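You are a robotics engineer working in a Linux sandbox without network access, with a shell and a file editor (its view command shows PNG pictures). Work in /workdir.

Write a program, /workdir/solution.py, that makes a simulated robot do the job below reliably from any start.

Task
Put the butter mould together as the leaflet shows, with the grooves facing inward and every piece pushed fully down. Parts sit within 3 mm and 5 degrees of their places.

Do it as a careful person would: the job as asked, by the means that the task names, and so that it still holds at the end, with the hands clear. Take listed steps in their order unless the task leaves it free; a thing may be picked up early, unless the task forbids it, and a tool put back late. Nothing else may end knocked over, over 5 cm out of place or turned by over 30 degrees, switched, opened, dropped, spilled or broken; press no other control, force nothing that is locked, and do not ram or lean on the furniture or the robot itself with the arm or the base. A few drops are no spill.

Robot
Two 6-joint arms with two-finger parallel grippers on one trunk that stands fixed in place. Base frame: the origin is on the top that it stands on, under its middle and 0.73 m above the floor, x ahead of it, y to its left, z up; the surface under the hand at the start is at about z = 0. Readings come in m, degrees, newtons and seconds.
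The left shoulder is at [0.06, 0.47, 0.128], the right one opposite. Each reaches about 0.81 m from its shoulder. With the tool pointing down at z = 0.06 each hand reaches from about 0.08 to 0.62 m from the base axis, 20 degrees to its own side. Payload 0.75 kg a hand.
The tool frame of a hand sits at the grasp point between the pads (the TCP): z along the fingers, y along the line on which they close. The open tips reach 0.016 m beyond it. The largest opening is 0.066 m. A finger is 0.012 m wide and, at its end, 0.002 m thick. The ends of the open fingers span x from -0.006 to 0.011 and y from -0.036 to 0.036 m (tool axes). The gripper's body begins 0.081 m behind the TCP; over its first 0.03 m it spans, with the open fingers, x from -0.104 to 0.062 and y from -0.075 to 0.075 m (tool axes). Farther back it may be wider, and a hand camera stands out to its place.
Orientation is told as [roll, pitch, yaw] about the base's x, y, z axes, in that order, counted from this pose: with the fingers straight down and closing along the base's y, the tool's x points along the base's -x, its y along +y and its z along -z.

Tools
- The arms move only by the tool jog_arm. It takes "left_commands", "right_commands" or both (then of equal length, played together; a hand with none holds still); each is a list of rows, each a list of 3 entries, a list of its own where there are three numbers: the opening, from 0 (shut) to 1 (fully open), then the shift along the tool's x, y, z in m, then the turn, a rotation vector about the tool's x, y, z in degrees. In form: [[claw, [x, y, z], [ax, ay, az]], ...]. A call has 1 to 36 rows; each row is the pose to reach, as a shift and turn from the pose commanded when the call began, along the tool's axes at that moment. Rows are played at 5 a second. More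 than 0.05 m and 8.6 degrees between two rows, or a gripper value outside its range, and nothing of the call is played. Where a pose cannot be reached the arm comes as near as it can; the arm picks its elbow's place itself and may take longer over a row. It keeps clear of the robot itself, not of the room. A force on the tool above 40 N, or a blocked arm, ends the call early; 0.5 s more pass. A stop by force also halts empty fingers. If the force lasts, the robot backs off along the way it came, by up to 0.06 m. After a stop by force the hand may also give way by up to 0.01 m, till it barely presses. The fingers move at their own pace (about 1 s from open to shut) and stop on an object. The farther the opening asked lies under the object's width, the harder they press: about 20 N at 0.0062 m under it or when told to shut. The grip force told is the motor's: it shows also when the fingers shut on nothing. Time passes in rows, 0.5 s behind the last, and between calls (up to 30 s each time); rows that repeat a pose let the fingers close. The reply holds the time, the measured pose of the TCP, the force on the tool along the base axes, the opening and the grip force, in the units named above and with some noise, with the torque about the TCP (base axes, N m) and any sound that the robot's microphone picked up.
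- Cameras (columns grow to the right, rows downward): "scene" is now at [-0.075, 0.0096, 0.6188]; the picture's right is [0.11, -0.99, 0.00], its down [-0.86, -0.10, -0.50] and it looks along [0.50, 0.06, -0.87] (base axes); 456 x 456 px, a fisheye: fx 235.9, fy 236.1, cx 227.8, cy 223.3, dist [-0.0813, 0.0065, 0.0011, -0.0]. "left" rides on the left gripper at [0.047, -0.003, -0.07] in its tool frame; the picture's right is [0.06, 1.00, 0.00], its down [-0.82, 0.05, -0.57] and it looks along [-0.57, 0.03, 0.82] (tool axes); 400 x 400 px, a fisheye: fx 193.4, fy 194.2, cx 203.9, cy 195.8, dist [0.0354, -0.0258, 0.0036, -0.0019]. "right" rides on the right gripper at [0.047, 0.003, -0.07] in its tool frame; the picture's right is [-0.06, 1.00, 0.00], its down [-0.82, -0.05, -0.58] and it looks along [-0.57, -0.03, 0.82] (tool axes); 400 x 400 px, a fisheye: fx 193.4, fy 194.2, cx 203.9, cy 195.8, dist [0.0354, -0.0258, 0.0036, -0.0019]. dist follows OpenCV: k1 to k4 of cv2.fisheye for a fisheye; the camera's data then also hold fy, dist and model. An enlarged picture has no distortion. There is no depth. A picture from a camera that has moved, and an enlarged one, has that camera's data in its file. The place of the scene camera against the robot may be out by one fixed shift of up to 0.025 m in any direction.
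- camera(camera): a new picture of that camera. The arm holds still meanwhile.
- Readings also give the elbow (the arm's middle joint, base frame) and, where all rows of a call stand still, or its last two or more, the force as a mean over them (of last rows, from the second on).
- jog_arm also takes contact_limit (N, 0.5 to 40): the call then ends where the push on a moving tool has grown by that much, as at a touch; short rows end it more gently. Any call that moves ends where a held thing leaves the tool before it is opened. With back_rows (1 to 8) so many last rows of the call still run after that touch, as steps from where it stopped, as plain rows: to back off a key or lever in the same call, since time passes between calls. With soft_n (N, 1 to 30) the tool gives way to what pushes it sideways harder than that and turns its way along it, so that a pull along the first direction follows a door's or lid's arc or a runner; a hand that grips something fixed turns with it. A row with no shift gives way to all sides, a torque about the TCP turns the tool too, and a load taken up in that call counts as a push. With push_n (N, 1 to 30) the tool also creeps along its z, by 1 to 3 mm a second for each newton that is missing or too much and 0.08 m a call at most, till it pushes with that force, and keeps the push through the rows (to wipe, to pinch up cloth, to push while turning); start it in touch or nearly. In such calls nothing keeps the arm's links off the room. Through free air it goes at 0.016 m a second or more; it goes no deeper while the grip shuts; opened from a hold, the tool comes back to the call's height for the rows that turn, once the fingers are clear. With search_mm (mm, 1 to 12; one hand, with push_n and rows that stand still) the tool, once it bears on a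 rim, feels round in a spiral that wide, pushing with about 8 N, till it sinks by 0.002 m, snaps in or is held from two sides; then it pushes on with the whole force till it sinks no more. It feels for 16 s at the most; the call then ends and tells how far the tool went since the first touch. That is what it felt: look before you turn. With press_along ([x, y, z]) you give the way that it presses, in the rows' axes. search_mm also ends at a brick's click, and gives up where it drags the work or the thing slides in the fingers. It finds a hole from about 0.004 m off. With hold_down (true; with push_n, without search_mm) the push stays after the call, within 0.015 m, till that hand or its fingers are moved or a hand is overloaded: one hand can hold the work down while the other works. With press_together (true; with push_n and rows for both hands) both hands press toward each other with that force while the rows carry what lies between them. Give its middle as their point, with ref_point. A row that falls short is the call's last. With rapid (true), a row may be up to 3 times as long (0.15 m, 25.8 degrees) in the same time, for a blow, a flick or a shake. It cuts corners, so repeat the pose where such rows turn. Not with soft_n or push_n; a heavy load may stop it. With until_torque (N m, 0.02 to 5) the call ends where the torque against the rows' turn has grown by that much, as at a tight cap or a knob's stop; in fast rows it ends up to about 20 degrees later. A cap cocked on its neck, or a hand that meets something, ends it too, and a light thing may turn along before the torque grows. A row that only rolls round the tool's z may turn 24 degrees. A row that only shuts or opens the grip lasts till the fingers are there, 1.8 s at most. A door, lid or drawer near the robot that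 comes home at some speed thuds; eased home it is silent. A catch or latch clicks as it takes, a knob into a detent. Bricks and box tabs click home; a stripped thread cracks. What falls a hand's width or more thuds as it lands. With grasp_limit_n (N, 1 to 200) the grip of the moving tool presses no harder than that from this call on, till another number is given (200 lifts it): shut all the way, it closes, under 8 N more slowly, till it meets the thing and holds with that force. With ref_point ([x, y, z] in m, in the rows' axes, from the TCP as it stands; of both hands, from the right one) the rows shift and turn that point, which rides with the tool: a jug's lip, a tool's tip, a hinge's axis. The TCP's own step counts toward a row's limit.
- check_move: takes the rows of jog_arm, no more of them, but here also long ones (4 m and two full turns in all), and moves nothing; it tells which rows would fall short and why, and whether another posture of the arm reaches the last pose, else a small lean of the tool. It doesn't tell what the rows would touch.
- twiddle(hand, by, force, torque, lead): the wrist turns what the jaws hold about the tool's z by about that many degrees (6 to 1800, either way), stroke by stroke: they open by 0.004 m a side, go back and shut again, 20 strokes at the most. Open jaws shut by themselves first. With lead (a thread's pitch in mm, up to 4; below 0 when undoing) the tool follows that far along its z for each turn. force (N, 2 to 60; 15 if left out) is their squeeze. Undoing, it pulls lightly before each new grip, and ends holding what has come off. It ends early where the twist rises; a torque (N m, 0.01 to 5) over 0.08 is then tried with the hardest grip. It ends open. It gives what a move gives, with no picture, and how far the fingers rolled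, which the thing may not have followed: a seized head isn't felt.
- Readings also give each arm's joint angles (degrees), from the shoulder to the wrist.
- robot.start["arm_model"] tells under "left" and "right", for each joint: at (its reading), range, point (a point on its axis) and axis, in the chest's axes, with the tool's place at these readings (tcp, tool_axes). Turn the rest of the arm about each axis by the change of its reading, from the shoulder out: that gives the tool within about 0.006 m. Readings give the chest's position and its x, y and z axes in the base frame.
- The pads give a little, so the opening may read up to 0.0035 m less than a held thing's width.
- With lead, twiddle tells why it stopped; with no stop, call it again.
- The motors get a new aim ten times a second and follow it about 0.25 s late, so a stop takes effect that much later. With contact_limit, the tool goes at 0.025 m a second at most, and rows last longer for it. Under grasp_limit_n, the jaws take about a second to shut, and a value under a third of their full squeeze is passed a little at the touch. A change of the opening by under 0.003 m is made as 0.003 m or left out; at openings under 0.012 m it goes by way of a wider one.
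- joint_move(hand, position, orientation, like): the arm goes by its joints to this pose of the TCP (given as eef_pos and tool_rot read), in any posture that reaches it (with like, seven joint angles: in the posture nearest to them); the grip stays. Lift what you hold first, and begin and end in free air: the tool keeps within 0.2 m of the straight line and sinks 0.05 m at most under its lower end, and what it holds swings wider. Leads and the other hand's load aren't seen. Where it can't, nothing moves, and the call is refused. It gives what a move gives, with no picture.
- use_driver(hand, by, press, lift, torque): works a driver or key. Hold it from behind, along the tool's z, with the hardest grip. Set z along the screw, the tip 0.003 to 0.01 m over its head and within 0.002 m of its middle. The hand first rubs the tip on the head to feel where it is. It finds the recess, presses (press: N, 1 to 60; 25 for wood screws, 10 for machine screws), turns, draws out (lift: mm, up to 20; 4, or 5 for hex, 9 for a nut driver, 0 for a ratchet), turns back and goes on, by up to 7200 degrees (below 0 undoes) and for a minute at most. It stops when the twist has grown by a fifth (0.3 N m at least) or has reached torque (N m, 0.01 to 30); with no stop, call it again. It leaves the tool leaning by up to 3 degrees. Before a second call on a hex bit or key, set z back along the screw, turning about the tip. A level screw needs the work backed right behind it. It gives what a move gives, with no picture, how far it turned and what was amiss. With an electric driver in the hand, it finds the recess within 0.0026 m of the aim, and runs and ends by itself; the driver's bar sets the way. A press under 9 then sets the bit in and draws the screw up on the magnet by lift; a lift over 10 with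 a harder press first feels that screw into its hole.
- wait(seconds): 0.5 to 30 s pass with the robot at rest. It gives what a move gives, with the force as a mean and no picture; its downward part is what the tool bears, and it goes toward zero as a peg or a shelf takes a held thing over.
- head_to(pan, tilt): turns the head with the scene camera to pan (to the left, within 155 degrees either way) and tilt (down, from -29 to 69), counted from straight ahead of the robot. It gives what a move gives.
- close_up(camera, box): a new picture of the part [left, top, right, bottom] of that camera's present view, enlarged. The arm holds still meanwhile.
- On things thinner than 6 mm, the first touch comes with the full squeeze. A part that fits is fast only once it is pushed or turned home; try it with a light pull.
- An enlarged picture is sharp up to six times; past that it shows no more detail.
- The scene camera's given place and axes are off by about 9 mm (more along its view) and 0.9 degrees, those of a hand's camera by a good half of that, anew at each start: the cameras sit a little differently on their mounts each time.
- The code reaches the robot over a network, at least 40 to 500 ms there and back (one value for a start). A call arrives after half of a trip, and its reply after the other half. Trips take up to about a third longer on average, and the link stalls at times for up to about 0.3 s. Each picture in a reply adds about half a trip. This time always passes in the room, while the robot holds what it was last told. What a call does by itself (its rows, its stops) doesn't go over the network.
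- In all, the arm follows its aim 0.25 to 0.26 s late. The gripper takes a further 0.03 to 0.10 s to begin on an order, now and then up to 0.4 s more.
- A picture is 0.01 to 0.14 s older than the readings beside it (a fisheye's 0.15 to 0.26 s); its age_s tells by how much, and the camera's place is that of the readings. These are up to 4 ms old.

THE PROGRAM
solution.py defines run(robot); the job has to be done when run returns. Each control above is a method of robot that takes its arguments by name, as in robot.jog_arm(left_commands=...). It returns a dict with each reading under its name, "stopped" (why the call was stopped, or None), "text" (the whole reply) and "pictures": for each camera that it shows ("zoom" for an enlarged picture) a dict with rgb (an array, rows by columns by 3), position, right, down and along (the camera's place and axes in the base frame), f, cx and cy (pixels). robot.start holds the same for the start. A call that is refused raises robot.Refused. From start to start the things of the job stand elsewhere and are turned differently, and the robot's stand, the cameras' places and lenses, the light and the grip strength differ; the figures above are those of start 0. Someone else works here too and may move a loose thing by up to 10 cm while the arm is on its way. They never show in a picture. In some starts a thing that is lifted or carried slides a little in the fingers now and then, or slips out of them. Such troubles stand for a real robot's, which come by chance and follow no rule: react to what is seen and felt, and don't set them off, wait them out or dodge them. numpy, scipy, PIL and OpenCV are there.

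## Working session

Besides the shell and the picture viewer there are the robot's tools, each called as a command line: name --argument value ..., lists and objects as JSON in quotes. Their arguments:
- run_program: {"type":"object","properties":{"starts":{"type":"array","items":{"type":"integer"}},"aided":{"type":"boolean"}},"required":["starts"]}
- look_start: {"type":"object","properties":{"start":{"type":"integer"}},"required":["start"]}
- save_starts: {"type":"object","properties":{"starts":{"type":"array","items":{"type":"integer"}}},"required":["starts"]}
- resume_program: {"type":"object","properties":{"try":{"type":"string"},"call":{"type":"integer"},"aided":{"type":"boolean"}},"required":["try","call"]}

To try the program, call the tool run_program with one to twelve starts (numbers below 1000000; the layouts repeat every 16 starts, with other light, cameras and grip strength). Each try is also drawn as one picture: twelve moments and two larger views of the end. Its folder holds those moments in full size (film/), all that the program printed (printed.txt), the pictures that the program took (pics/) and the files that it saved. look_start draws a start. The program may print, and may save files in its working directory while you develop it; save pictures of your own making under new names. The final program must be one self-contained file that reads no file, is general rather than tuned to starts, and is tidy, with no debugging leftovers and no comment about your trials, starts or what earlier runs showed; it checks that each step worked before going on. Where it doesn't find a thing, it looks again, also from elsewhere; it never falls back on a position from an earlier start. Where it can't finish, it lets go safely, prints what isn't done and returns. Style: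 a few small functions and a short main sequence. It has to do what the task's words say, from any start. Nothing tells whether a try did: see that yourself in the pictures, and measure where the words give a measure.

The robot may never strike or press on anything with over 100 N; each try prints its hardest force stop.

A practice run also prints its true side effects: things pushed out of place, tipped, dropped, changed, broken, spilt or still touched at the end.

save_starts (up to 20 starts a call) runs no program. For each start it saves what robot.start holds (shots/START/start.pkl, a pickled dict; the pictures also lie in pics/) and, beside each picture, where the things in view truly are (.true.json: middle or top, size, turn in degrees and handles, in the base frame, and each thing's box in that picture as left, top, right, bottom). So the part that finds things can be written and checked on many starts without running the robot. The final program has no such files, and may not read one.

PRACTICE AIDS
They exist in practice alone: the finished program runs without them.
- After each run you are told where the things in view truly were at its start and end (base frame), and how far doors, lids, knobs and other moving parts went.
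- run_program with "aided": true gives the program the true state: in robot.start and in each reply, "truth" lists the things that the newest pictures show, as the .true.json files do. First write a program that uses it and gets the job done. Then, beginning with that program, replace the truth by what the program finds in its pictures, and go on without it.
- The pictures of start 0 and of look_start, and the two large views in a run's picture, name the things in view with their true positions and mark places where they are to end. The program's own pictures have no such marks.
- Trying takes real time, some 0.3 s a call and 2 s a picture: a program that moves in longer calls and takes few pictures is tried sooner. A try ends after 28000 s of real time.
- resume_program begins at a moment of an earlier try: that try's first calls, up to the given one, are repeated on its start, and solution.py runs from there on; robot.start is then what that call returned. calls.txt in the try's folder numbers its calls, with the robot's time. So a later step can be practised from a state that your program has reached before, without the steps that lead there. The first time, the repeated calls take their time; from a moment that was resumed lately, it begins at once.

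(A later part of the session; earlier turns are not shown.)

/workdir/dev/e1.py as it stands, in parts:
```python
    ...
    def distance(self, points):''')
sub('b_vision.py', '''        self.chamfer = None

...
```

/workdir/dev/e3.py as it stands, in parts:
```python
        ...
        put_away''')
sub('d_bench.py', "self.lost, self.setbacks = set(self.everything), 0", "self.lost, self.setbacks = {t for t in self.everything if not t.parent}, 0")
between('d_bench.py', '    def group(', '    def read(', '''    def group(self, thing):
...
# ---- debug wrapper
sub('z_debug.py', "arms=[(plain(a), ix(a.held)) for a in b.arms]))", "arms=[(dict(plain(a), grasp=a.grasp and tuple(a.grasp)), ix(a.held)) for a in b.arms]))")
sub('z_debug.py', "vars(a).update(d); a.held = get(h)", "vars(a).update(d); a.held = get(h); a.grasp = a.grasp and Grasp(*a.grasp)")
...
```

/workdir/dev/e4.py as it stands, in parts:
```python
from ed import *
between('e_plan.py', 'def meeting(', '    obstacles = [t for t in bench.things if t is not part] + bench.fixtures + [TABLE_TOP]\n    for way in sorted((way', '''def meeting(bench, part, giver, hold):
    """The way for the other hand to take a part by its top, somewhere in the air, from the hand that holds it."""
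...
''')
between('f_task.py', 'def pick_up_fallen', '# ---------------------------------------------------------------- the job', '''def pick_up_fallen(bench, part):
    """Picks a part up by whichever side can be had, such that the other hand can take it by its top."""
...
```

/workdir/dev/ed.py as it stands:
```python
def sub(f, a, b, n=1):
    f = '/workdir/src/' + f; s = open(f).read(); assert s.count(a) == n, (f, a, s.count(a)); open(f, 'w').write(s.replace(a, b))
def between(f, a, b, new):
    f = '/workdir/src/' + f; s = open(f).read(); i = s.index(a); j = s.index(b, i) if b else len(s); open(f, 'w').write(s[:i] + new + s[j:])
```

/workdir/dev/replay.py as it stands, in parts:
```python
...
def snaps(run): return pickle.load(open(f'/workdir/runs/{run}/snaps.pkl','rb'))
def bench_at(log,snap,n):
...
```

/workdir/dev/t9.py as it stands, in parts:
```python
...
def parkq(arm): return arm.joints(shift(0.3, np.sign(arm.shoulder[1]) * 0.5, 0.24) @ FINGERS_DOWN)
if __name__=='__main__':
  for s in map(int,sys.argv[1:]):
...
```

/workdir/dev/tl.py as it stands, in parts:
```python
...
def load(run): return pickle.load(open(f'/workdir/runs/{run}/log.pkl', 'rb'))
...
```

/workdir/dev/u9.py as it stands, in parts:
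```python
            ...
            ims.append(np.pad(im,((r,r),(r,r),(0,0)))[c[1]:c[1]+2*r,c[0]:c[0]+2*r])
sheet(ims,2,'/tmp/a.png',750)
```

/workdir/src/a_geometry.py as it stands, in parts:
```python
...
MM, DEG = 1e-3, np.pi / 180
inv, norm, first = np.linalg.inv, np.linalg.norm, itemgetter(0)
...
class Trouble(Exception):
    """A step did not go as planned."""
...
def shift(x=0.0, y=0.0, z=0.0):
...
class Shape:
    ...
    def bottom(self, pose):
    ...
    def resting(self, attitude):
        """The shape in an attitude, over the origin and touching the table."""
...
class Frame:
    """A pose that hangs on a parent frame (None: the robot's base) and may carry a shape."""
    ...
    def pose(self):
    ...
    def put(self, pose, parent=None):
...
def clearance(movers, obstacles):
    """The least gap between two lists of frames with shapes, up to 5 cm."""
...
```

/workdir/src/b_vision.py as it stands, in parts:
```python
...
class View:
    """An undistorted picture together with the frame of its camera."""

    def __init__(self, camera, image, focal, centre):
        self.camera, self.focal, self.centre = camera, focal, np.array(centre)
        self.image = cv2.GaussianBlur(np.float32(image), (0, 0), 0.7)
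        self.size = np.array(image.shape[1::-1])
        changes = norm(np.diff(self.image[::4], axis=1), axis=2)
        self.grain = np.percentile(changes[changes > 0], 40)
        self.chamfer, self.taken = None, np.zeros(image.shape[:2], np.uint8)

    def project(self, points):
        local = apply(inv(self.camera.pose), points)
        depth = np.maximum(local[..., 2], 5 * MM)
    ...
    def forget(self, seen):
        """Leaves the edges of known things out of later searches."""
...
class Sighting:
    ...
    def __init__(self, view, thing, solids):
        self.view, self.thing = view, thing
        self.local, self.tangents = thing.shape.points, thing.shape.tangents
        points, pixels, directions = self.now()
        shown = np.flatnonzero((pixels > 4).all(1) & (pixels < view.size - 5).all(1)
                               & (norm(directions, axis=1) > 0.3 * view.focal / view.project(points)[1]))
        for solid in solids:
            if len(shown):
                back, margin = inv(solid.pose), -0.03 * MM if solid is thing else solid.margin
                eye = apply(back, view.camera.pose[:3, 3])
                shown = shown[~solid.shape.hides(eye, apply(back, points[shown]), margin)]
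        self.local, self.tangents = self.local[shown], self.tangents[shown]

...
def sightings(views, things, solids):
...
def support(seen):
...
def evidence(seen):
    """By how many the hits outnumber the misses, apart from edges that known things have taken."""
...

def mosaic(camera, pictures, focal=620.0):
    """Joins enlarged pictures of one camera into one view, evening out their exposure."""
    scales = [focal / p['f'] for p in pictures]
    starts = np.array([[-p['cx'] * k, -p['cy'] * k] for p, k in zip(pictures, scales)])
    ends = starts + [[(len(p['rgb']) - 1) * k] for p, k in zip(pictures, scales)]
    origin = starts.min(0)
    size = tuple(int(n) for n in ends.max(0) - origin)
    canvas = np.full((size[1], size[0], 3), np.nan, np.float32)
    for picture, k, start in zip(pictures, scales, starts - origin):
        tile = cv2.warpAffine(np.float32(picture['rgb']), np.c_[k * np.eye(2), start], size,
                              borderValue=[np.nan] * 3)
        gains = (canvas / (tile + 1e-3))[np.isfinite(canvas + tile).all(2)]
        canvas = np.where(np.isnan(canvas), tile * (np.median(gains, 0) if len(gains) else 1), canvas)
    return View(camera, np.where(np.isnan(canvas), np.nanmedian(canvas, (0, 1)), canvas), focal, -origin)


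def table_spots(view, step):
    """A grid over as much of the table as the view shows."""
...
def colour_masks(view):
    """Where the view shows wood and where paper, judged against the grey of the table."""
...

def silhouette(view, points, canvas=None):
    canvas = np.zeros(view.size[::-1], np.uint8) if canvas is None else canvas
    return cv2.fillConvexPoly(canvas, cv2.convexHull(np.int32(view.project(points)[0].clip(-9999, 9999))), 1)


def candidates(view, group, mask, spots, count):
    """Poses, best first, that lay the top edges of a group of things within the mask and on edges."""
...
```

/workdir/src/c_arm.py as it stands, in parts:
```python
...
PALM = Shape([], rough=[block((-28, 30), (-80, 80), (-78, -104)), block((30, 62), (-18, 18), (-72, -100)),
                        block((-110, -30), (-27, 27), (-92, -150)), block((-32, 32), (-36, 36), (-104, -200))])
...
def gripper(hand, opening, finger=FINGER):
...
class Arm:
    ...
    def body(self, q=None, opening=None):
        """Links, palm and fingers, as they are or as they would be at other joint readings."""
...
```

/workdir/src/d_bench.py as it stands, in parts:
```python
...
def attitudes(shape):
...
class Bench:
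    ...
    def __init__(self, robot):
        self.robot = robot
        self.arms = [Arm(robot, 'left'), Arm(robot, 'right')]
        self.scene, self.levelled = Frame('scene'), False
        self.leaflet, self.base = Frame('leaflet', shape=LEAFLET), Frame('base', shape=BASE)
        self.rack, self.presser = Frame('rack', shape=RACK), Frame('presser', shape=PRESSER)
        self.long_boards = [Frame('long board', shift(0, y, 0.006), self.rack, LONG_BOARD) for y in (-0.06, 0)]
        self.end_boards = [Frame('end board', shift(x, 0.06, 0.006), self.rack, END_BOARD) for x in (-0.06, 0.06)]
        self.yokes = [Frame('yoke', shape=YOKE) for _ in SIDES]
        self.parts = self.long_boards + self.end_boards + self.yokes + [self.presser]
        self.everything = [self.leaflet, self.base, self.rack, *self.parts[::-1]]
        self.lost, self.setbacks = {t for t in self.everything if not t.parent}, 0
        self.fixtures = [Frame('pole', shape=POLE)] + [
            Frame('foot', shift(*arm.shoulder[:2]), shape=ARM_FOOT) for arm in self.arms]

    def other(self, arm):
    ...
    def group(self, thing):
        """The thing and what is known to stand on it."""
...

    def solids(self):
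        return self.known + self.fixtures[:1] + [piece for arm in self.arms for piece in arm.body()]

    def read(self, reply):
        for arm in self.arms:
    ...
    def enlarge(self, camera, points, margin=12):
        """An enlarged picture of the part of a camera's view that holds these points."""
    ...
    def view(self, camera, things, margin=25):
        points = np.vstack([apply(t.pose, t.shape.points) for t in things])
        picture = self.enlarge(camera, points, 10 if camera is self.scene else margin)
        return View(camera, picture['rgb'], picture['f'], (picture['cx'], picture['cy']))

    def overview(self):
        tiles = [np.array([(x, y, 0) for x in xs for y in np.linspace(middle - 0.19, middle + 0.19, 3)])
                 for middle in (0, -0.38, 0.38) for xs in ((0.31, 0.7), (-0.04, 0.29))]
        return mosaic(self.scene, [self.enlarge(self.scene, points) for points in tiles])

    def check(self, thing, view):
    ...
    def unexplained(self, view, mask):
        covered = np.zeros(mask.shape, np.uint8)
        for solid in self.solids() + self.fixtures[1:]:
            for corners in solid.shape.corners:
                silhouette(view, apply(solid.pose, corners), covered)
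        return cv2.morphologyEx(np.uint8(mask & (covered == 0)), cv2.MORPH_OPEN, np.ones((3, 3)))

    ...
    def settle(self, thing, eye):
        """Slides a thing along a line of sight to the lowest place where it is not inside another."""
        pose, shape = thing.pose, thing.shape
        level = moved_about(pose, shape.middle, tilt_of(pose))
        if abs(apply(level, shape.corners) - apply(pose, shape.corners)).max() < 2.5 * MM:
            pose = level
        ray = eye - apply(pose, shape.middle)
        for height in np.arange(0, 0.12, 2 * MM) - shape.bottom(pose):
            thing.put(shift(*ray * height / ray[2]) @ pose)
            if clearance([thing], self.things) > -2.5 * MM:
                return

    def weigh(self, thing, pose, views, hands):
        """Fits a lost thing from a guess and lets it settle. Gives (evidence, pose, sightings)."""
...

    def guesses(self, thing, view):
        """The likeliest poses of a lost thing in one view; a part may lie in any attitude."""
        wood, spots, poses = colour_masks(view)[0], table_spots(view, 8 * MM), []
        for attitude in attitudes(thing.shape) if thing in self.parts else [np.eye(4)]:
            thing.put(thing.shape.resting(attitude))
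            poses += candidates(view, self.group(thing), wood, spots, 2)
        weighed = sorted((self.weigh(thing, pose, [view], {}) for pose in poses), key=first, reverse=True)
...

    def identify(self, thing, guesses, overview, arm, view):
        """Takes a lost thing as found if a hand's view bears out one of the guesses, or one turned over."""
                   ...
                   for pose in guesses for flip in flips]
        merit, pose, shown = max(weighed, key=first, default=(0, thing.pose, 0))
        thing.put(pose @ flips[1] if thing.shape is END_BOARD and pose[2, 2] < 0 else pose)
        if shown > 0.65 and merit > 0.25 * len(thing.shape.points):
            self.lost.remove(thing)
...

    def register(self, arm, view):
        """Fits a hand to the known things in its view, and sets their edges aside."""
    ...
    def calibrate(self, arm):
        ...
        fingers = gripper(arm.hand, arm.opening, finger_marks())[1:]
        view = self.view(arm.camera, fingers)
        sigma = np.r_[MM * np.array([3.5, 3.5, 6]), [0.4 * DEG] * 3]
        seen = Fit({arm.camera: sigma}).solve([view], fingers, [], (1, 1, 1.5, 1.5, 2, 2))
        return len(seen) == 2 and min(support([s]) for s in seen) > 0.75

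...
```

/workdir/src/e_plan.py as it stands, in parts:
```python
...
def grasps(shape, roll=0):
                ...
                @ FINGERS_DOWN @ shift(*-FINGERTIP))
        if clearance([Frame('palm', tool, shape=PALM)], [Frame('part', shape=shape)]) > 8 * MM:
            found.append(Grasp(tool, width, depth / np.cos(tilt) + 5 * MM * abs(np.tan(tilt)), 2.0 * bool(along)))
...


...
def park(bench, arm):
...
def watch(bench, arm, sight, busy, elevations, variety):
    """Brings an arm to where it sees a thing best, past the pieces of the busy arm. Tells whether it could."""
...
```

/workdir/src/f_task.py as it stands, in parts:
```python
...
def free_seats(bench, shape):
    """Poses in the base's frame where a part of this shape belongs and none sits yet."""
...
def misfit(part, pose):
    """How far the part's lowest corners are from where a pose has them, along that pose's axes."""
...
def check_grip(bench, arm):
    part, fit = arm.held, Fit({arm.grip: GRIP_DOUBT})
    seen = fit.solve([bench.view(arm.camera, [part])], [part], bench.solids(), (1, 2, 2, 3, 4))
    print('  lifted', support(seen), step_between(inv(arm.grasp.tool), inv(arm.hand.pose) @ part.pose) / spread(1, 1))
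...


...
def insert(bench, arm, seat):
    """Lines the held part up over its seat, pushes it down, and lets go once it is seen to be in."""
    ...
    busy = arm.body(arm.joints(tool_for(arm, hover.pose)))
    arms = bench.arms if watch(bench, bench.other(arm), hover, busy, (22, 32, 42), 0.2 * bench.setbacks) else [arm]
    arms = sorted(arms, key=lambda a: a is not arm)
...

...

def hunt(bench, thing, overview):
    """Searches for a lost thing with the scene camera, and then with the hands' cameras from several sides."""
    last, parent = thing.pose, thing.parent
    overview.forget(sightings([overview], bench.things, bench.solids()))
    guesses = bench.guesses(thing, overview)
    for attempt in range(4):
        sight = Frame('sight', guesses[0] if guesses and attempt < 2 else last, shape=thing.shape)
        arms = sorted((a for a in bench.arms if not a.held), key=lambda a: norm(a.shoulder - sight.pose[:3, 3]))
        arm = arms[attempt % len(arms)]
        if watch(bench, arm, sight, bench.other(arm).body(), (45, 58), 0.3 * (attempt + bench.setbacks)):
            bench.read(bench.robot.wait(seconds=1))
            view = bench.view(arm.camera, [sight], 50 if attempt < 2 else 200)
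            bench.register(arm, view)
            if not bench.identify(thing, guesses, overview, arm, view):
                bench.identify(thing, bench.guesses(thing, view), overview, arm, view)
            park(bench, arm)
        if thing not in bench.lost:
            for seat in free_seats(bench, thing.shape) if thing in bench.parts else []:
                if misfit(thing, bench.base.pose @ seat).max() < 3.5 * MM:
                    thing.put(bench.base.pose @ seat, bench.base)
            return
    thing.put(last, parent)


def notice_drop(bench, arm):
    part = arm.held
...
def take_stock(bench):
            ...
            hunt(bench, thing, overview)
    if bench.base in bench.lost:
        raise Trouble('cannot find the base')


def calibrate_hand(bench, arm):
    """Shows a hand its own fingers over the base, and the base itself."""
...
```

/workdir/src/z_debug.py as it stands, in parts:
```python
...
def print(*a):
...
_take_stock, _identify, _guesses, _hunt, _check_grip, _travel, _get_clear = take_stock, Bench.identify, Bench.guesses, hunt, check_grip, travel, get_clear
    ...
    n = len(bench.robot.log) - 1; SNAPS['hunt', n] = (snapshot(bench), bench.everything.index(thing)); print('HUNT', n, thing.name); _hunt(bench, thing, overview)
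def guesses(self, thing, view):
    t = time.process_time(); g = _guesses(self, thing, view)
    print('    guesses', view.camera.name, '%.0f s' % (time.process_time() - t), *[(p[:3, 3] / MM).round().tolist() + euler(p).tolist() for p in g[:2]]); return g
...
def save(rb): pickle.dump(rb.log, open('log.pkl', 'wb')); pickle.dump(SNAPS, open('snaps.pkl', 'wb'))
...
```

```bash
cd /workdir; python3 dev/calls.py 021_start22 left 136 146;  python3 dev/calls.py 021_start18 left 146 155; python3 dev/calls.py 021_start22 right 543 553; python3 - <<'E'
import sys; sys.path.insert(0,'/workdir/dev')
from tl import *
log=load('021_start22'); print(log[145][2]['text'])
E
```

```text
136 joint [286.7 289.7  88.9] F [1.3 0.8 3.4] q [ 32.   -6.1 125.4  10.7  61.5 -90.2] o32.1 
137 wait [286.3 289.6  88.2] F [ 1.3 -0.6  3.6] q [ 32.   -6.  125.4  10.8  61.4 -90.2] o32.1 
140 jog_a 5 0.48 [ 0.1  0.1 34. ] [283.3 284.8  55.3] F [0.9 0.2 3.1] q [ 33.1  -2.4 128.7  11.7  54.4 -90.7] o32.1 
141 jog_a 2 0.0 [ 0. -0.  0.] [282.8 284.2  54.4] F [ 1.1 -0.9  3.5] q [ 33.1  -2.1 128.7  12.   54.3 -91.1] o13.3 
142 joint [281.8 284.7  54.2] F [-2.2  1.9 -1.7] q [ 33.1  -2.1 128.7  12.   54.6 -91.1] o13.3 
143 jog_a 5 0.0 [ -7.6   2.1 -43.4] [282.  284.4  92. ] F [-0.5  0.8 -5. ] q [ 33.2  -6.2 124.9  11.1  62.5 -89.6] o14.3 
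145 joint [281.7 284.6  93.6] F [-1.8  0.7 -1. ] q [ 33.1  -6.4 124.8  11.   62.9 -89.6] o0.0 stopped (left hand): the held thing left the tool; the commanded pose 
146 wait [281.7 284.6  93.7] F [-0.8  0.2 -1. ] q [ 33.1  -6.4 124.8  11.1  62.9 -89.6] o0.0 
146 wait [135.8 187.5  83.6] F [ 0.6 -0.6  1.5] q [ 84.7  10.4 110.4 -14.4  84.6 -21.3] o31.9 
149 jog_a 6 0.48 [ 3.1  0.1 40.9] [142.7 206.6  50.8] F [ 0.9 -0.5  2.8] q [ 83.1  10.9 117.1 -15.   77.  -20.9] o31.9 
150 jog_a 2 0.0 [ 0. -0.  0.] [142.9 207.8  49.3] F [-0.8  0.8  2.5] q [ 83.1  11.1 117.3 -15.1  76.9 -20.6] o13.4 
151 joint [142.9 207.8  49.3] F [-1.   2.2  0.2] q [ 83.1  11.1 117.3 -15.2  77.  -20.6] o13.4 
152 jog_a 5 0.0 [ 18.1   2.7 -39.4] [142.6 207.5  86.9] F [-0.2  0.2 -5.8] q [ 83.1   7.1 114.3 -14.7  83.8 -23. ] o13.4 
154 joint [142.  207.  155.4] F [ 0.  -0.4 -0.5] q [ 83.1   1.5 107.  -14.6  96.1 -26.2] o0.0 stopped (left hand): the held thing left the tool; the commanded pose 
155 wait [141.9 207.  155.4] F [ 0.1 -0.3  1.1] q [ 83.1   1.5 107.  -14.5  96.  -26.2] o0.0 
543 joint [  62.5 -147.    42.1] F [-0.2  2.   3.1] q [  76.7    5.9  123.9   26.2   55.  -114.9] o42.3 
544 wait [  62.7 -147.3   41.5] F [-0.4  2.7  2.5] q [  76.6    5.9  124.    26.2   54.8 -114.9] o42.3 
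547 jog_a 4 0.64 [-2.1  1.4 24.7] [  54.6 -145.7   20.1] F [1.3 1.2 4. ] q [  78.1    8.6  125.6   28.    50.2 -116. ] o42.3 
548 jog_a 2 0.0 [0. 0. 0.] [  53.8 -148.4   19.6] F [ 2.5 -1.9  7. ] q [  78.1    8.7  125.7   27.8   50.7 -116.1] o23.0 
549 joint [  53.8 -148.4   19.6] F [1.6 1.  2. ] q [  78.1    8.7  125.7   27.8   50.7 -116. ] o23.0 
550 jog_a 5 0.0 [-15.4  -4.3 -41.1] [  54.6 -149.    57.6] F [-0.5 -0.8 -5. ] q [  78.1    3.7  123.    24.9   57.7 -111.1] o22.8 
552 joint [  95.7 -149.3  129.6] F [-1.1 -2.5 -0.3] q [ 70.8 -10.3 124.1  25.   58.  -62. ] o0.0 stopped (right hand): the held thing left the tool; the commanded pose
553 wait [  95.7 -149.2  129.7] F [-0.6 -3.1 -0.5] q [ 70.8 -10.3 124.   25.   58.  -62. ] o0.0 
time_s: 203.3
left_eef_pos: [0.2817, 0.2846, 0.0936]
left_tool_rot: [-1.7, -9.7, -117.4]
left_force: [-1.8, 0.7, -1.0]
left_wrist_torque: [-0.06, -0.1, 0.0]
left_opening: 0.0
left_grip_force: 24.7
left_joint angles: [33.1, -6.4, 0.0, 124.8, 11.0, 62.9, -89.6]
left_elbow: [0.0809, 0.456, 0.433]
right_eef_pos: [0.2881, -0.5024, 0.2412]
right_tool_rot: [1.6, -0.9, 1.6]
right_force: [1.8, -0.2, 0.4]
right_wrist_torque: [-0.01, 0.09, -0.03]
right_opening: 0.066
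right_grip_force: 0.0
right_joint angles: [-9.5, -24.6, 0.0, 111.7, 1.7, 92.4, -11.1]
right_elbow: [-0.0099, -0.458, 0.4261]
chest position: [-0.0002, -0.0, 0.128]
chest axes: [[1.0, 0.0, 0.0], [0.0, 1.0, 0.0], [0.0, 0.0, 1.0]]
head pan, tilt: [-0.1, 60.0]
stopped (left hand): the held thing left the tool; the commanded pose is now the measured one
```

```bash
cd /workdir && rm -rf src_v021 && cp -r src src_v021 && cd dev && python3 - <<'E'
from ed import *
# per-view blinds
sub('b_vision.py','''    """An undistorted picture together with the frame of its camera."""

    def __init__(self, camera, image, focal, centre):
        self.camera, self.focal, self.centre = camera, focal, np.array(centre)
''','''    """An undistorted picture, the frame of its camera, and the pieces of the robot that may hide things in it."""

    def __init__(self, camera, image, focal, centre, robot):
        self.camera, self.focal, self.centre, self.robot = camera, focal, np.array(centre), robot
''')
sub('b_vision.py','for solid in solids:\n            if len(shown)','for solid in solids + view.robot:\n            if len(shown)')
sub('b_vision.py','def mosaic(camera, pictures, focal=620.0):\n    """Joins enlarged pictures of one camera into one view, evening out their exposure."""',
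 'def mosaic(pictures, focal=620.0):\n    """Joins enlarged pictures of one camera, evening out their exposure. Gives (image, focal length, centre)."""')
sub('b_vision.py','return View(camera, np.where(np.isnan(canvas), np.nanmedian(canvas, (0, 1)), canvas), focal, -origin)','return np.where(np.isnan(canvas), np.nanmedian(canvas, (0, 1)), canvas), focal, -origin')
sub('d_bench.py','''    def solids(self):
        return self.known + self.fixtures[:1] + [piece for arm in self.arms for piece in arm.body()]

''','')
sub('d_bench.py',"""        return View(camera, picture['rgb'], picture['f'], (picture['cx'], picture['cy']))
""","""        robot = self.fixtures[:1] + [piece for arm in self.arms for piece in arm.body()]
        return View(camera, picture['rgb'], picture['f'], (picture['cx'], picture['cy']), robot)
""")
sub('d_bench.py',"""        return mosaic(self.scene, [self.enlarge(self.scene, points) for points in tiles])
""","""        robot = self.fixtures + [piece for arm in self.arms for piece in arm.body(arm.q)]
        return View(self.scene, *mosaic([self.enlarge(self.scene, points) for points in tiles]), robot)
""")
sub('d_bench.py','for solid in self.solids() + self.fixtures[1:]:','for solid in self.known + view.robot:')
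sub('d_bench.py','''        view = self.view(arm.camera, fingers)
''','''        view = self.view(arm.camera, fingers)
        view.robot = []
''')
for f in ('d_bench.py','f_task.py','z_debug.py'):
    p='/workdir/src/'+f; s=open(p).read().replace('.solids()','.known'); open(p,'w').write(s)
# settle
sub('d_bench.py','''        for height in np.arange(0, 0.12, 2 * MM) - shape.bottom(pose):
            thing.put(shift(*ray * height / ray[2]) @ pose)
            if clearance([thing], self.things) > -2.5 * MM:
                return
''','''        for height in np.arange(0, 0.12, 1 * MM) - shape.bottom(pose):
            thing.put(shift(*ray * height / ray[2]) @ pose)
            if all(clearance([Frame('probe', shift(z=z) @ thing.pose, shape=shape)], self.things) > -2.5 * MM
                   for z in (0, 3 * MM)):
                return
''')
# grasps: fingers against the part itself
sub('e_plan.py',"if clearance([Frame('palm', tool, shape=PALM)], [Frame('part', shape=shape)]) > 8 * MM:",
 "if clearance(gripper(Frame('hand', tool), width + 24 * MM), [Frame('part', shape=shape)]) > 5 * MM:")
E
cd /workdir; ./dev/build.sh; cat dev/lib.py; cat dev/smoke.py; cat dev/v1.py | head -60
```

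```text
1639 ../solution.py
import glob,sys
sys.path.insert(0,'/workdir/dev')
from tl import *
for _f in sorted(glob.glob('/workdir/src/[a-y]_*.py')): exec(compile(open(_f).read(),_f,'exec'))
np.set_printoptions(precision=3,suppress=True,linewidth=170)
def survey_log(s): return load(f"{'011' if s<8 else '012'}_start{s}")
def overlay(view,seen,scale=2):
    im=(255*(np.clip(view.image,0,255)/255)**0.75).astype(np.uint8)
    im=cv2.resize(im,None,fx=scale,fy=scale,interpolation=cv2.INTER_CUBIC)
    for s in seen:
        if s.view is not view: continue
        _,_,off,noise=s.errors(3)
        for q,o,n in zip(s.now()[1],off,noise):
            cv2.circle(im,tuple(np.round(((q+.5)*scale-.5)*16).astype(int)),12,(0,255,0) if abs(o)<2*n else (255,0,255),-1,cv2.LINE_AA,4)
    return im
def campose(p):
    T=np.eye(4); u,s,vt=np.linalg.svd(np.c_[p['right'],p['down'],p['along']]); T[:3,:3]=u@vt; T[:3,3]=p['position']; return T
def mkview(cam,p): return View(cam,p['rgb'],p['f'],(p['cx'],p['cy']))
def readpose(r,h):
    T=shift(*r[h+'_eef_pos']); T[:3,:3]=Rotation.from_euler('xyz',r[h+'_tool_rot'],degrees=True).as_matrix()@np.diag([-1.,1,-1]); return T
def tpose(t): return shift(*t['centre'][:2],t['foot_top_z'][0])@turn('z',t['yaw']*DEG)
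import json
class Fake:
    def __init__(s,log): s.start=log[0][2]
def truth_bench(s,log):
    b=Bench(Fake(log)); T={}
    for c in ('scene','left','right'):
        for t in json.load(open(f'/workdir/shots/{s%16}/pics/000_{c}.true.json'))['things']: T[t['name'],tuple(t['centre'])]=t
    get=lambda n:[t for (k,_),t in T.items() if k==n]
    b.base.put(tpose(get('mould base')[0])); b.rack.put(tpose(get('draining rack')[0])); b.presser.put(tpose(get('butter presser')[0]))
    for y,t in zip(b.yokes,get('mould yoke')): y.put(tpose(t)@turn('z',np.pi/2))
    b.lost={b.leaflet}; return b
"""runs solution.py against a logged try as far as the calls agree"""
import sys,os,pickle,runpy
os.makedirs('/tmp/smoke',exist_ok=True); os.chdir('/tmp/smoke')
log=pickle.load(open(f'/workdir/runs/{sys.argv[1]}/log.pkl','rb'))
class Done(BaseException): pass
class Player:
    Refused=KeyError
    start=log[0][2]; n=0
    def __getattr__(s,name):
        def call(**kw):
            for k in range(s.n+1,min(len(log),s.n+12,int(sys.argv[2]))):
                if log[k][0]==name and log[k][1].get('camera')==kw.get('camera'): s.n=k; return log[k][2]
            raise Done(s.n)
        return call
try: runpy.run_path('/workdir/solution.py')['run'](Player())
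except Done as d: print('replayed to',d)
from replay import *
run='020_start18'; log=load(run); S=snaps(run)
print([k for k in S if k[0]=='advance'])
k=[k for k in S if k[0]=='advance'][1]
b=bench_at(log,S[k],k[1]); arm=b.arms[0]
print('q',arm.q/DEG, arm.hand.pose[:3,3])
for t in b.everything: print(t.name,t.pose[:3,3],np.arctan2(t.pose[1,0],t.pose[0,0])/DEG)
part=arm.held; base=b.base.pose
free=[(base@s,INSERTION[part.shape]+22*MM) for s in seats(part.shape)]
cost,arm,grasp,(pose,_)=plan(b,part,free,arm)
goal=arm.joints(tool_for(arm,shift(z=.036)@pose)); print('goal',goal/DEG,cost)
for q in (arm.q,goal):
    for o in b.things+b.fixtures+[TABLE_TOP]+b.other(arm).body():
        c=clearance(arm.body(q)[1:]+arm.load(q),[o])
        if c<.05: print('  ',o.name,round(c*1000,1))
    print()
lift = np.array([0, -1, 0, 0, 1, 0]) * DEG
for k in (0,4,8,14,22):
    r=[arm.q,arm.q+k*lift,goal+k*lift,goal]
    print(k,[within_reach(q) for q in r],[round(path_clearance(b,arm,r[i:i+2],-1)*1000,1) for i in range(3)])
run='020_start23'; log=load(run)
for i,l in enumerate(log):
    if 'refused' in l[2]:
        print(i,l[1],l[2]); 
        for j in range(i-1,0,-1):
            if 'right_eef_pos' in log[j][2]: print(log[j][2]['right_eef_pos'],log[j][2]['right_tool_rot'],log[j][2]['right_joint angles'],log[j][2]['left_eef_pos']); break
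```

```bash
cd /workdir/dev && python3 - <<'E'
from ed import *
sub('d_bench.py','self.things) > -2.5 * MM\n','self.things) > -1.8 * MM\n')
between('d_bench.py','    def guesses(','    def identify(','''    def guesses(self, thing, view, last, radius):
        """The likeliest poses of a lost thing in one view, round its last pose; a part may lie in any attitude."""
        wood, spots, poses = colour_masks(view)[0], table_spots(view, 6 * MM), [last]
        spots = spots[norm((spots - last[:3, 3])[:, :2], axis=1) < radius]
        for attitude in attitudes(thing.shape) if thing in self.parts else [np.eye(4)]:
            thing.put(thing.shape.resting(attitude))
            poses += candidates(view, self.group(thing), wood, spots, 3)
        weighed = sorted((self.weigh(thing, pose, [view], {}) for pose in poses), key=first, reverse=True)
        return [pose for _, pose, _ in weighed[:5]]

''')
E
cat > w1.py <<'E'
from replay import *
import glob,re
def euler(pose): return Rotation.from_matrix(pose[:3, :3]).as_euler('xyz', degrees=True).round()
def hunts(pattern):
    for d in sorted(glob.glob('/workdir/runs/'+pattern)):
        run=d.split('/')[-1]; S=snaps(run); log=load(run)
        for k in S:
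            if k[0]=='hunt':
                n=max(j for (kind,j) in S if kind=='survey' and j<=k[1])
                b=bench_at(log,S[k][0],n); v=b.overview(); yield run,k[1],b,v,b.everything[S[k][1]]
if __name__=='__main__':
  for run,n,b,v,thing in hunts(sys.argv[1]):
    t=time.time(); last=thing.pose; v.forget(sightings([v],b.things,b.known))
    g=b.guesses(thing,v,last,float(sys.argv[2])); out=[]
    for p in g[:3]:
        thing.put(p); seen=sightings([v],[thing],b.known+[thing]); out.append('%s %s %.2f/%.2f'%((p[:3,3]/MM).round().astype(int),euler(p).astype(int),evidence(seen)/len(thing.shape.points),support(seen)))
    print(run,n,thing.name,(last[:3,3]/MM).round(),'%.0fs'%(time.time()-t),*out,sep=' | ',flush=True)
E
export OMP_NUM_THREADS=1; (python3 w1.py '021_start2*' 0.15 > /tmp/h1.txt 2>&1 &) ; python3 w1.py '021_start1*' 0.15 > /tmp/h2.txt 2>&1; sleep 20; cat /tmp/h1.txt /tmp/h2.txt; python3 sum.py 021 '1*' | grep -o "HUNT[^|]*"
```

```text
021_start22 | 63 | long board | [191. 254.   0.] | 25s | [227 311   5] [   0    0 -116] 0.38/0.91 | [226 311   5] [   0    0 -116] 0.41/0.91 | [226 311  65] [180   0  64] 0.30/0.84
021_start22 | 153 | long board | [277. 287.   2.] | 24s | [281 287   5] [   1    0 -116] 0.40/0.93 | [280 286   5] [   0    0 -116] 0.39/0.90 | [280 287   5] [   1    0 -116] 0.39/0.91
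021_start22 | 431 | yoke | [269. -92.  -0.] | 65s | [211 -25  78] [ 50  50 -37] 0.38/0.81 | [213 -30  76] [ 46  46 -44] 0.36/0.72 | [208 -71  98] [-131   49  -39] 0.33/0.75
021_start22 | 560 | yoke | [ 122. -107.    9.] | 47s | [ 177 -176    9] [ 90   0 -74] 0.62/0.94 | [ 177 -176    9] [-90   0 106] 0.61/0.94 | [ 177 -176   10] [-91   1 106] 0.61/0.94
021_start22 | 765 | presser | [385. -86.   0.] | 28s | [ 394 -148    2] [  3   1 -73] 0.36/0.91 | [ 394 -148    3] [ -3  -1 107] 0.36/0.91 | [ 394 -148    2] [ -3  -1 107] 0.36/0.91
021_start23 | 149 | long board | [407. 289.   0.] | 40s | [381 322  22] [ 90   0 -80] 0.35/0.90 | [381 322  22] [ 90   0 -79] 0.35/0.90 | [381 322  22] [ 90   0 -80] 0.35/0.90
021_start16 | 65 | long board | [183. 353.   1.] | 27s | [190 346   5] [   0    0 -110] 0.43/0.92 | [190 346   5] [   0    0 -110] 0.40/0.92 | [190 346   5] [   0    0 -110] 0.40/0.92
021_start16 | 171 | long board | [230. 340.   2.] | 24s | [240 330  21] [ -90    0 -111] 0.45/0.96 | [241 330  21] [ -90    0 -111] 0.45/0.96 | [240 330  21] [ -90    0 -111] 0.45/0.96
021_start16 | 359 | end board | [206. 306.   0.] | 66s | [371 223   5] [  90    0 -103] 0.56/0.87 | [371 223   5] [-90   0  77] 0.56/0.87 | [371 223   5] [  90    0 -103] 0.56/0.87
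021_start16 | 548 | yoke | [427. -41.   3.] | 22s | [411 -69   9] [  90    0 -163] 0.59/0.93 | [411 -69   9] [  90    0 -163] 0.59/0.93 | [411 -69   9] [  90    0 -163] 0.59/0.93
021_start18 | 134 | long board | [136. 196.   2.] | 23s | [143 227   5] [   1    0 -109] 0.45/0.93 | [142 226   7] [   1    0 -109] 0.47/0.93 | [142 225   8] [   1    0 -109] 0.45/0.92
021_start18 | 162 | long board | [142. 226.   2.] | 24s | [144 225   5] [   1    0 -109] 0.45/0.92 | [144 225   5] [   1    0 -109] 0.43/0.92 | [144 225   5] [   1    0 -109] 0.43/0.92
021_start18 | 478 | yoke | [  12. -294.    0.] | 11s | [  19 -295   12] [ -87    2 -154] 0.58/0.89 | [  19 -295   12] [ -88    2 -154] 0.52/0.88 | [  19 -295   12] [ -88    2 -154] 0.53/0.89
021_start18 | 520 | yoke | [  20. -297.    9.] | 15s | [ 105 -250    9] [ -90    0 -150] 0.58/0.92 | [ 105 -250    9] [ -90    0 -150] 0.59/0.92 | [ 104 -250    9] [ -90    0 -150] 0.58/0.92
021_start18 | 681 | presser | [ 245. -370.    0.] | 29s | [ 232 -368    2] [ 0  1 -2] 0.43/0.93 | [ 234 -369   -1] [  0   0 178] 0.42/0.93 | [ 234 -369   -1] [  0   0 178] 0.42/0.92
HUNT@57 {68 True [191 348 0] [ -0 0 -110] bottom -0.0 scene l 291/0.85 
HUNT@163 {174 True [240 330 22] [ -90 0 -111] bottom 14.0 scene l 332/0.97 
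HUNT@351 {362 True [371 219 5] [ 90 0 -103] bottom -0.0 scene e 70/0.66 
HUNT@540 {551 True [411 -69 9] [-90 -0 17] bottom -0.0 scene y 303/0.93 
HUNT@126 {137 True [144 228 0] [ -0 0 -109] bottom -0.0 scene l 365/0.88 
HUNT@154 {165 True [145 226 0] [ -0 -0 -109] bottom 0.0 scene l 155/0.97 
HUNT@470 {482 True [ 21 -297 9] [90 0 25] bottom 0.0 scene y 219/0.95 
HUNT@512 {524 True [ 104 -250 9] [ -90 -0 -149] bottom -0.0 scene y 81/0.89 
HUNT@673 {684 True [ 234 -369 -1] [ 0 0 -2] bottom -0.0 scene p 313/0.92 
```

```bash
sleep 100; cat /tmp/h1.txt | tail -3; cd /workdir/dev; cat > w2.py <<'E'
from w1 import *
ims=[]
for run,n,b,v,thing in hunts(sys.argv[1]):
    S=snaps(run); log=load(run); sv=sorted(j for (kind,j) in S if kind=='survey' and j<=n)
    e=bench_at(log,S['survey',sv[-2]],sv[-2]).overview()
    old=cv2.warpAffine(e.image,np.c_[np.eye(2),v.centre-e.centre],tuple(v.size),borderMode=cv2.BORDER_REPLICATE)
    d=cv2.GaussianBlur(np.log((v.image+10)/(old+10)),(0,0),1.2); d-=np.median(d,(0,1))
    m=norm(d,axis=2)
    im=np.hstack([np.clip(v.image,0,255),np.repeat(np.clip(m*600,0,255)[...,None],3,2)*np.where(m>0.15,1,0)[...,None]*[1,1,0]+np.repeat(np.clip(m*600,0,255)[...,None],3,2)*np.where(m>0.15,0,1)[...,None]]).astype(np.uint8)
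    ims.append(cv2.resize(im[100:720],(1800,1800*620//im.shape[1])))
    print(run,n,thing.name)
Image.fromarray(np.vstack(ims[:4])).save('/tmp/a.png')
E
OMP_NUM_THREADS=1 python3 w2.py 021_start23
```

```text
021_start23 | 149 | long board | [407. 289.   0.] | 40s | [381 322  22] [ 90   0 -80] 0.35/0.90 | [381 322  22] [ 90   0 -79] 0.35/0.90 | [381 322  22] [ 90   0 -80] 0.35/0.90
021_start23 | 357 | end board | [427. 470.   2.] | 36s | [404 437   8] [ 23   0 -78] 0.32/0.91 | [383 432  57] [157   0 102] 0.32/0.91 | [383 432  57] [-157    0  -78] 0.32/0.91
021_start23 | 382 | end board | [391.  81.  54.] | 87s | [309  11  63] [-132   40  -46] 0.43/0.85 | [410  46  74] [-112   45  -21] 0.29/0.67 | [332  72  36] [ 37  19 -68] 0.27/0.66
021_start23 149 long board
021_start23 357 end board
021_start23 382 end board
```

View /tmp/a.png

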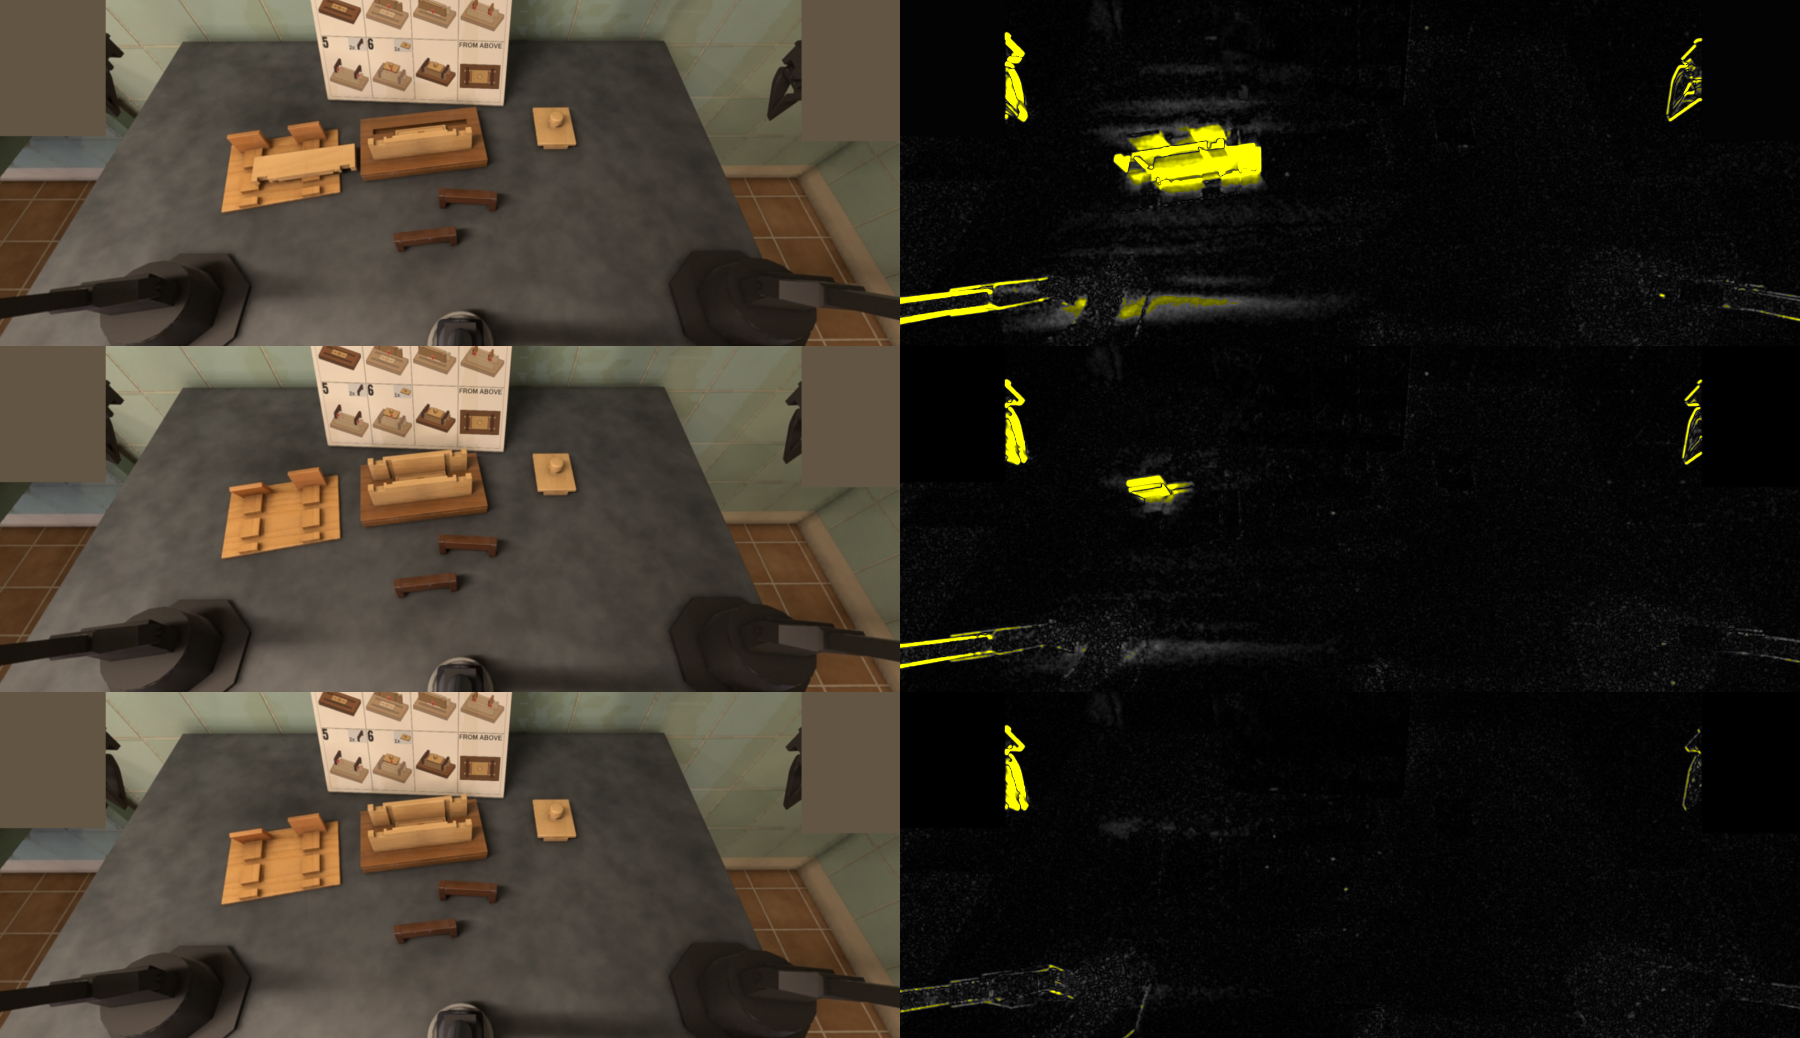

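```bash
cd /workdir/dev && python3 - <<'E'
from ed import *
sub('b_vision.py','''def silhouette(''','''def changes(view, earlier):
    """Where a view differs from an earlier one of the same camera, and just round that."""
    old = cv2.warpAffine(earlier.image, np.c_[np.eye(2), view.centre - earlier.centre], tuple(view.size))
    ratio = cv2.GaussianBlur(np.log((view.image + 10) / (old + 10)), (0, 0), 1.2)
    return cv2.dilate(np.uint8(norm(ratio - np.median(ratio, (0, 1)), axis=2) > 0.15), np.ones((15, 15))) > 0


def silhouette(''')
between('d_bench.py','    def guesses(','    def identify(','''    def guesses(self, thing, view, last):
        """The likeliest poses of a lost thing in one view; a part may lie in any attitude."""
        mask, spots, poses = colour_masks(view)[0], table_spots(view, 6 * MM), [last]
        if view.camera is self.scene and self.earlier and self.setbacks < 4:
            mask &= changes(view, self.earlier)
        for attitude in attitudes(thing.shape) if thing in self.parts else [np.eye(4)]:
            thing.put(thing.shape.resting(attitude))
            poses += candidates(view, self.group(thing), mask, spots, 3)
        weighed = sorted((self.weigh(thing, pose, [view], {}) for pose in poses), key=first, reverse=True)
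        return [pose for _, pose, _ in weighed[:5]]

''')
sub('d_bench.py',"self.scene, self.levelled = Frame('scene'), False","self.scene, self.levelled, self.earlier = Frame('scene'), False, None")
sub('d_bench.py',"if shown > 0.65 and merit > 0.25 * len(thing.shape.points):","if shown > 0.7 and merit > 0.36 * len(thing.shape.points):")
sub('d_bench.py',"merit, pose, shown = max(weighed, key=first, default=(0, thing.pose, 0))","merit, pose, shown = max(weighed, key=first)")
between('f_task.py','def hunt(','def notice_drop(','''def hunt(bench, thing, overview):
    """Searches for a lost thing with the scene camera, and then with the hands' cameras from several sides."""
    last, parent = thing.pose, thing.parent
    overview.forget(sightings([overview], bench.things, bench.known))
    guesses = bench.guesses(thing, overview, last)
    for attempt, pose in enumerate([guesses[0], guesses[0], last]):
        sight = Frame('sight', pose, shape=thing.shape)
        arms = sorted((a for a in bench.arms if not a.held), key=lambda a: norm(a.shoulder - pose[:3, 3]))
        arm = arms[attempt % len(arms)]
        if watch(bench, arm, sight, bench.other(arm).body(), (45, 58), 0.3 * (attempt + bench.setbacks)):
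            bench.read(bench.robot.wait(seconds=1))
            view = bench.view(arm.camera, [sight], 50 if attempt < 2 else 200)
            bench.register(arm, view)
            if not bench.identify(thing, guesses, overview, arm, view):
                bench.identify(thing, bench.guesses(thing, view, last), overview, arm, view)
            park(bench, arm)
        if thing not in bench.lost:
            for seat in free_seats(bench, thing.shape) if thing in bench.parts else []:
                if misfit(thing, bench.base.pose @ seat).max() < 3.5 * MM:
                    thing.put(bench.base.pose @ seat, bench.base)
            return
    thing.put(last, parent)


''')
sub('f_task.py','''    if bench.base in bench.lost:
        raise Trouble('cannot find the base')
''','''    if bench.base in bench.lost:
        raise Trouble('cannot find the base')
    if not bench.setbacks and bench.lost.isdisjoint(bench.parts):
        bench.earlier = overview
''')
sub('z_debug.py','def guesses(self, thing, view):\n    t = time.process_time(); g = _guesses(self, thing, view)','def guesses(self, thing, view, last):\n    t = time.process_time(); g = _guesses(self, thing, view, last)')
E
cat > w1.py <<'E'
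from replay import *
import glob,re
def euler(pose): return Rotation.from_matrix(pose[:3, :3]).as_euler('xyz', degrees=True).round()
def hunts(pattern):
    for d in sorted(glob.glob('/workdir/runs/'+pattern)):
        run=d.split('/')[-1]; S=snaps(run); log=load(run)
        for k in S:
            if k[0]=='hunt':
                n=max(j for (kind,j) in S if kind=='survey' and j<=k[1])
                e=max([j for (kind,j) in S if kind=='survey' and j<n and not S[kind,j]['bench']['setbacks']],default=None)
                b=bench_at(log,S[k][0],n); v=b.overview(); b.earlier=e and bench_at(log,S['survey',e],e).overview(); yield run,k[1],b,v,b.everything[S[k][1]]
if __name__=='__main__':
  for run,n,b,v,thing in hunts(sys.argv[1]):
    t=time.time(); last=thing.pose; v.forget(sightings([v],b.things,b.known))
    g=b.guesses(thing,v,last); out=[]
    for p in g[:3]:
        thing.put(p); seen=sightings([v],[thing],b.known+[thing]); out.append('%s %s %.2f/%.2f'%((p[:3,3]/MM).round().astype(int),euler(p).astype(int),evidence(seen)/len(thing.shape.points),support(seen)))
    print(run,n,thing.name,(last[:3,3]/MM).round(),'%.0fs'%(time.time()-t),*out,sep=' | ',flush=True)
E
export OMP_NUM_THREADS=1; (python3 w1.py '021_start2*' > /tmp/h1.txt 2>&1 &) ; python3 w1.py '021_start1*' > /tmp/h2.txt 2>&1; sleep 20; cat /tmp/h1.txt /tmp/h2.txt
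```

```text
021_start22 | 63 | long board | [191. 254.   0.] | 6s | [227 311   5] [   0    0 -116] 0.41/0.91 | [226 310   6] [   1    0 -116] 0.41/0.90 | [227 311   5] [   0    0 -116] 0.41/0.91
021_start22 | 153 | long board | [277. 287.   2.] | 12s | [280 286   5] [   1    0 -116] 0.39/0.90 | [280 286   5] [   1    0 -116] 0.40/0.91 | [280 287   5] [   1    0 -116] 0.39/0.92
021_start22 | 431 | yoke | [269. -92.  -0.] | 16s | [  34 -111    9] [90  0 -6] 0.53/0.89 | [  34 -111    9] [-90   0 174] 0.53/0.88 | [  34 -111    9] [-90   0 174] 0.53/0.88
021_start22 | 560 | yoke | [ 122. -107.    9.] | 135s | [ 177 -176    9] [ 90   0 -74] 0.62/0.94 | [ 177 -176    9] [ 90   0 -74] 0.62/0.94 | [ 177 -176    9] [-90   0 106] 0.61/0.94
021_start16 | 65 | long board | [183. 353.   1.] | 16s | [190 346   5] [   0    0 -110] 0.42/0.92 | [190 346   5] [   0    0 -110] 0.42/0.92 | [190 346   5] [   0    0 -110] 0.43/0.92
021_start16 | 171 | long board | [230. 340.   2.] | 18s | [241 330  21] [ -90    0 -111] 0.45/0.96 | [240 330  21] [ -90    0 -111] 0.45/0.96 | [240 330  21] [ -90    0 -111] 0.45/0.96
021_start16 | 359 | end board | [206. 306.   0.] | 31s | [371 223   5] [  90    0 -103] 0.57/0.88 | [371 223   5] [-90   0  77] 0.57/0.88 | [320 234   5] [ -90    0 -103] 0.57/0.88
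021_start16 | 548 | yoke | [427. -41.   3.] | 19s | [411 -69   9] [  90    0 -163] 0.59/0.93 | [411 -69   9] [-90   0  17] 0.59/0.93 | [411 -69   9] [  90    0 -163] 0.59/0.93
021_start18 | 134 | long board | [136. 196.   2.] | 13s | [143 227   5] [   1    0 -109] 0.45/0.93 | [143 227   5] [   1    0 -109] 0.45/0.93 | [143 227   5] [   1    1 -109] 0.44/0.93
021_start18 | 162 | long board | [142. 226.   2.] | 15s | [144 225   5] [   1    0 -109] 0.44/0.93 | [144 225   5] [   1    0 -109] 0.44/0.92 | [144 225   5] [   1    0 -109] 0.43/0.91
021_start18 | 478 | yoke | [  12. -294.    0.] | 12s | [  19 -295   14] [ -89    2 -154] 0.54/0.87 | [  19 -296   11] [ -88    2 -154] 0.50/0.86 | [  44 -311   45] [  51   50 -112] 0.32/0.83
021_start18 | 520 | yoke | [  20. -297.    9.] | 12s | [ 104 -250    9] [ -90    0 -150] 0.59/0.92 | [ 105 -250    9] [ -90    0 -150] 0.58/0.92 | [ 104 -250    9] [ -90    0 -150] 0.59/0.92
021_start18 | 681 | presser | [ 245. -370.    0.] | 14s | [ 233 -368    1] [ 0  0 -2] 0.43/0.93 | [ 233 -368    1] [  0   0 178] 0.43/0.93 | [ 234 -369   -1] [  0   0 178] 0.42/0.93
```

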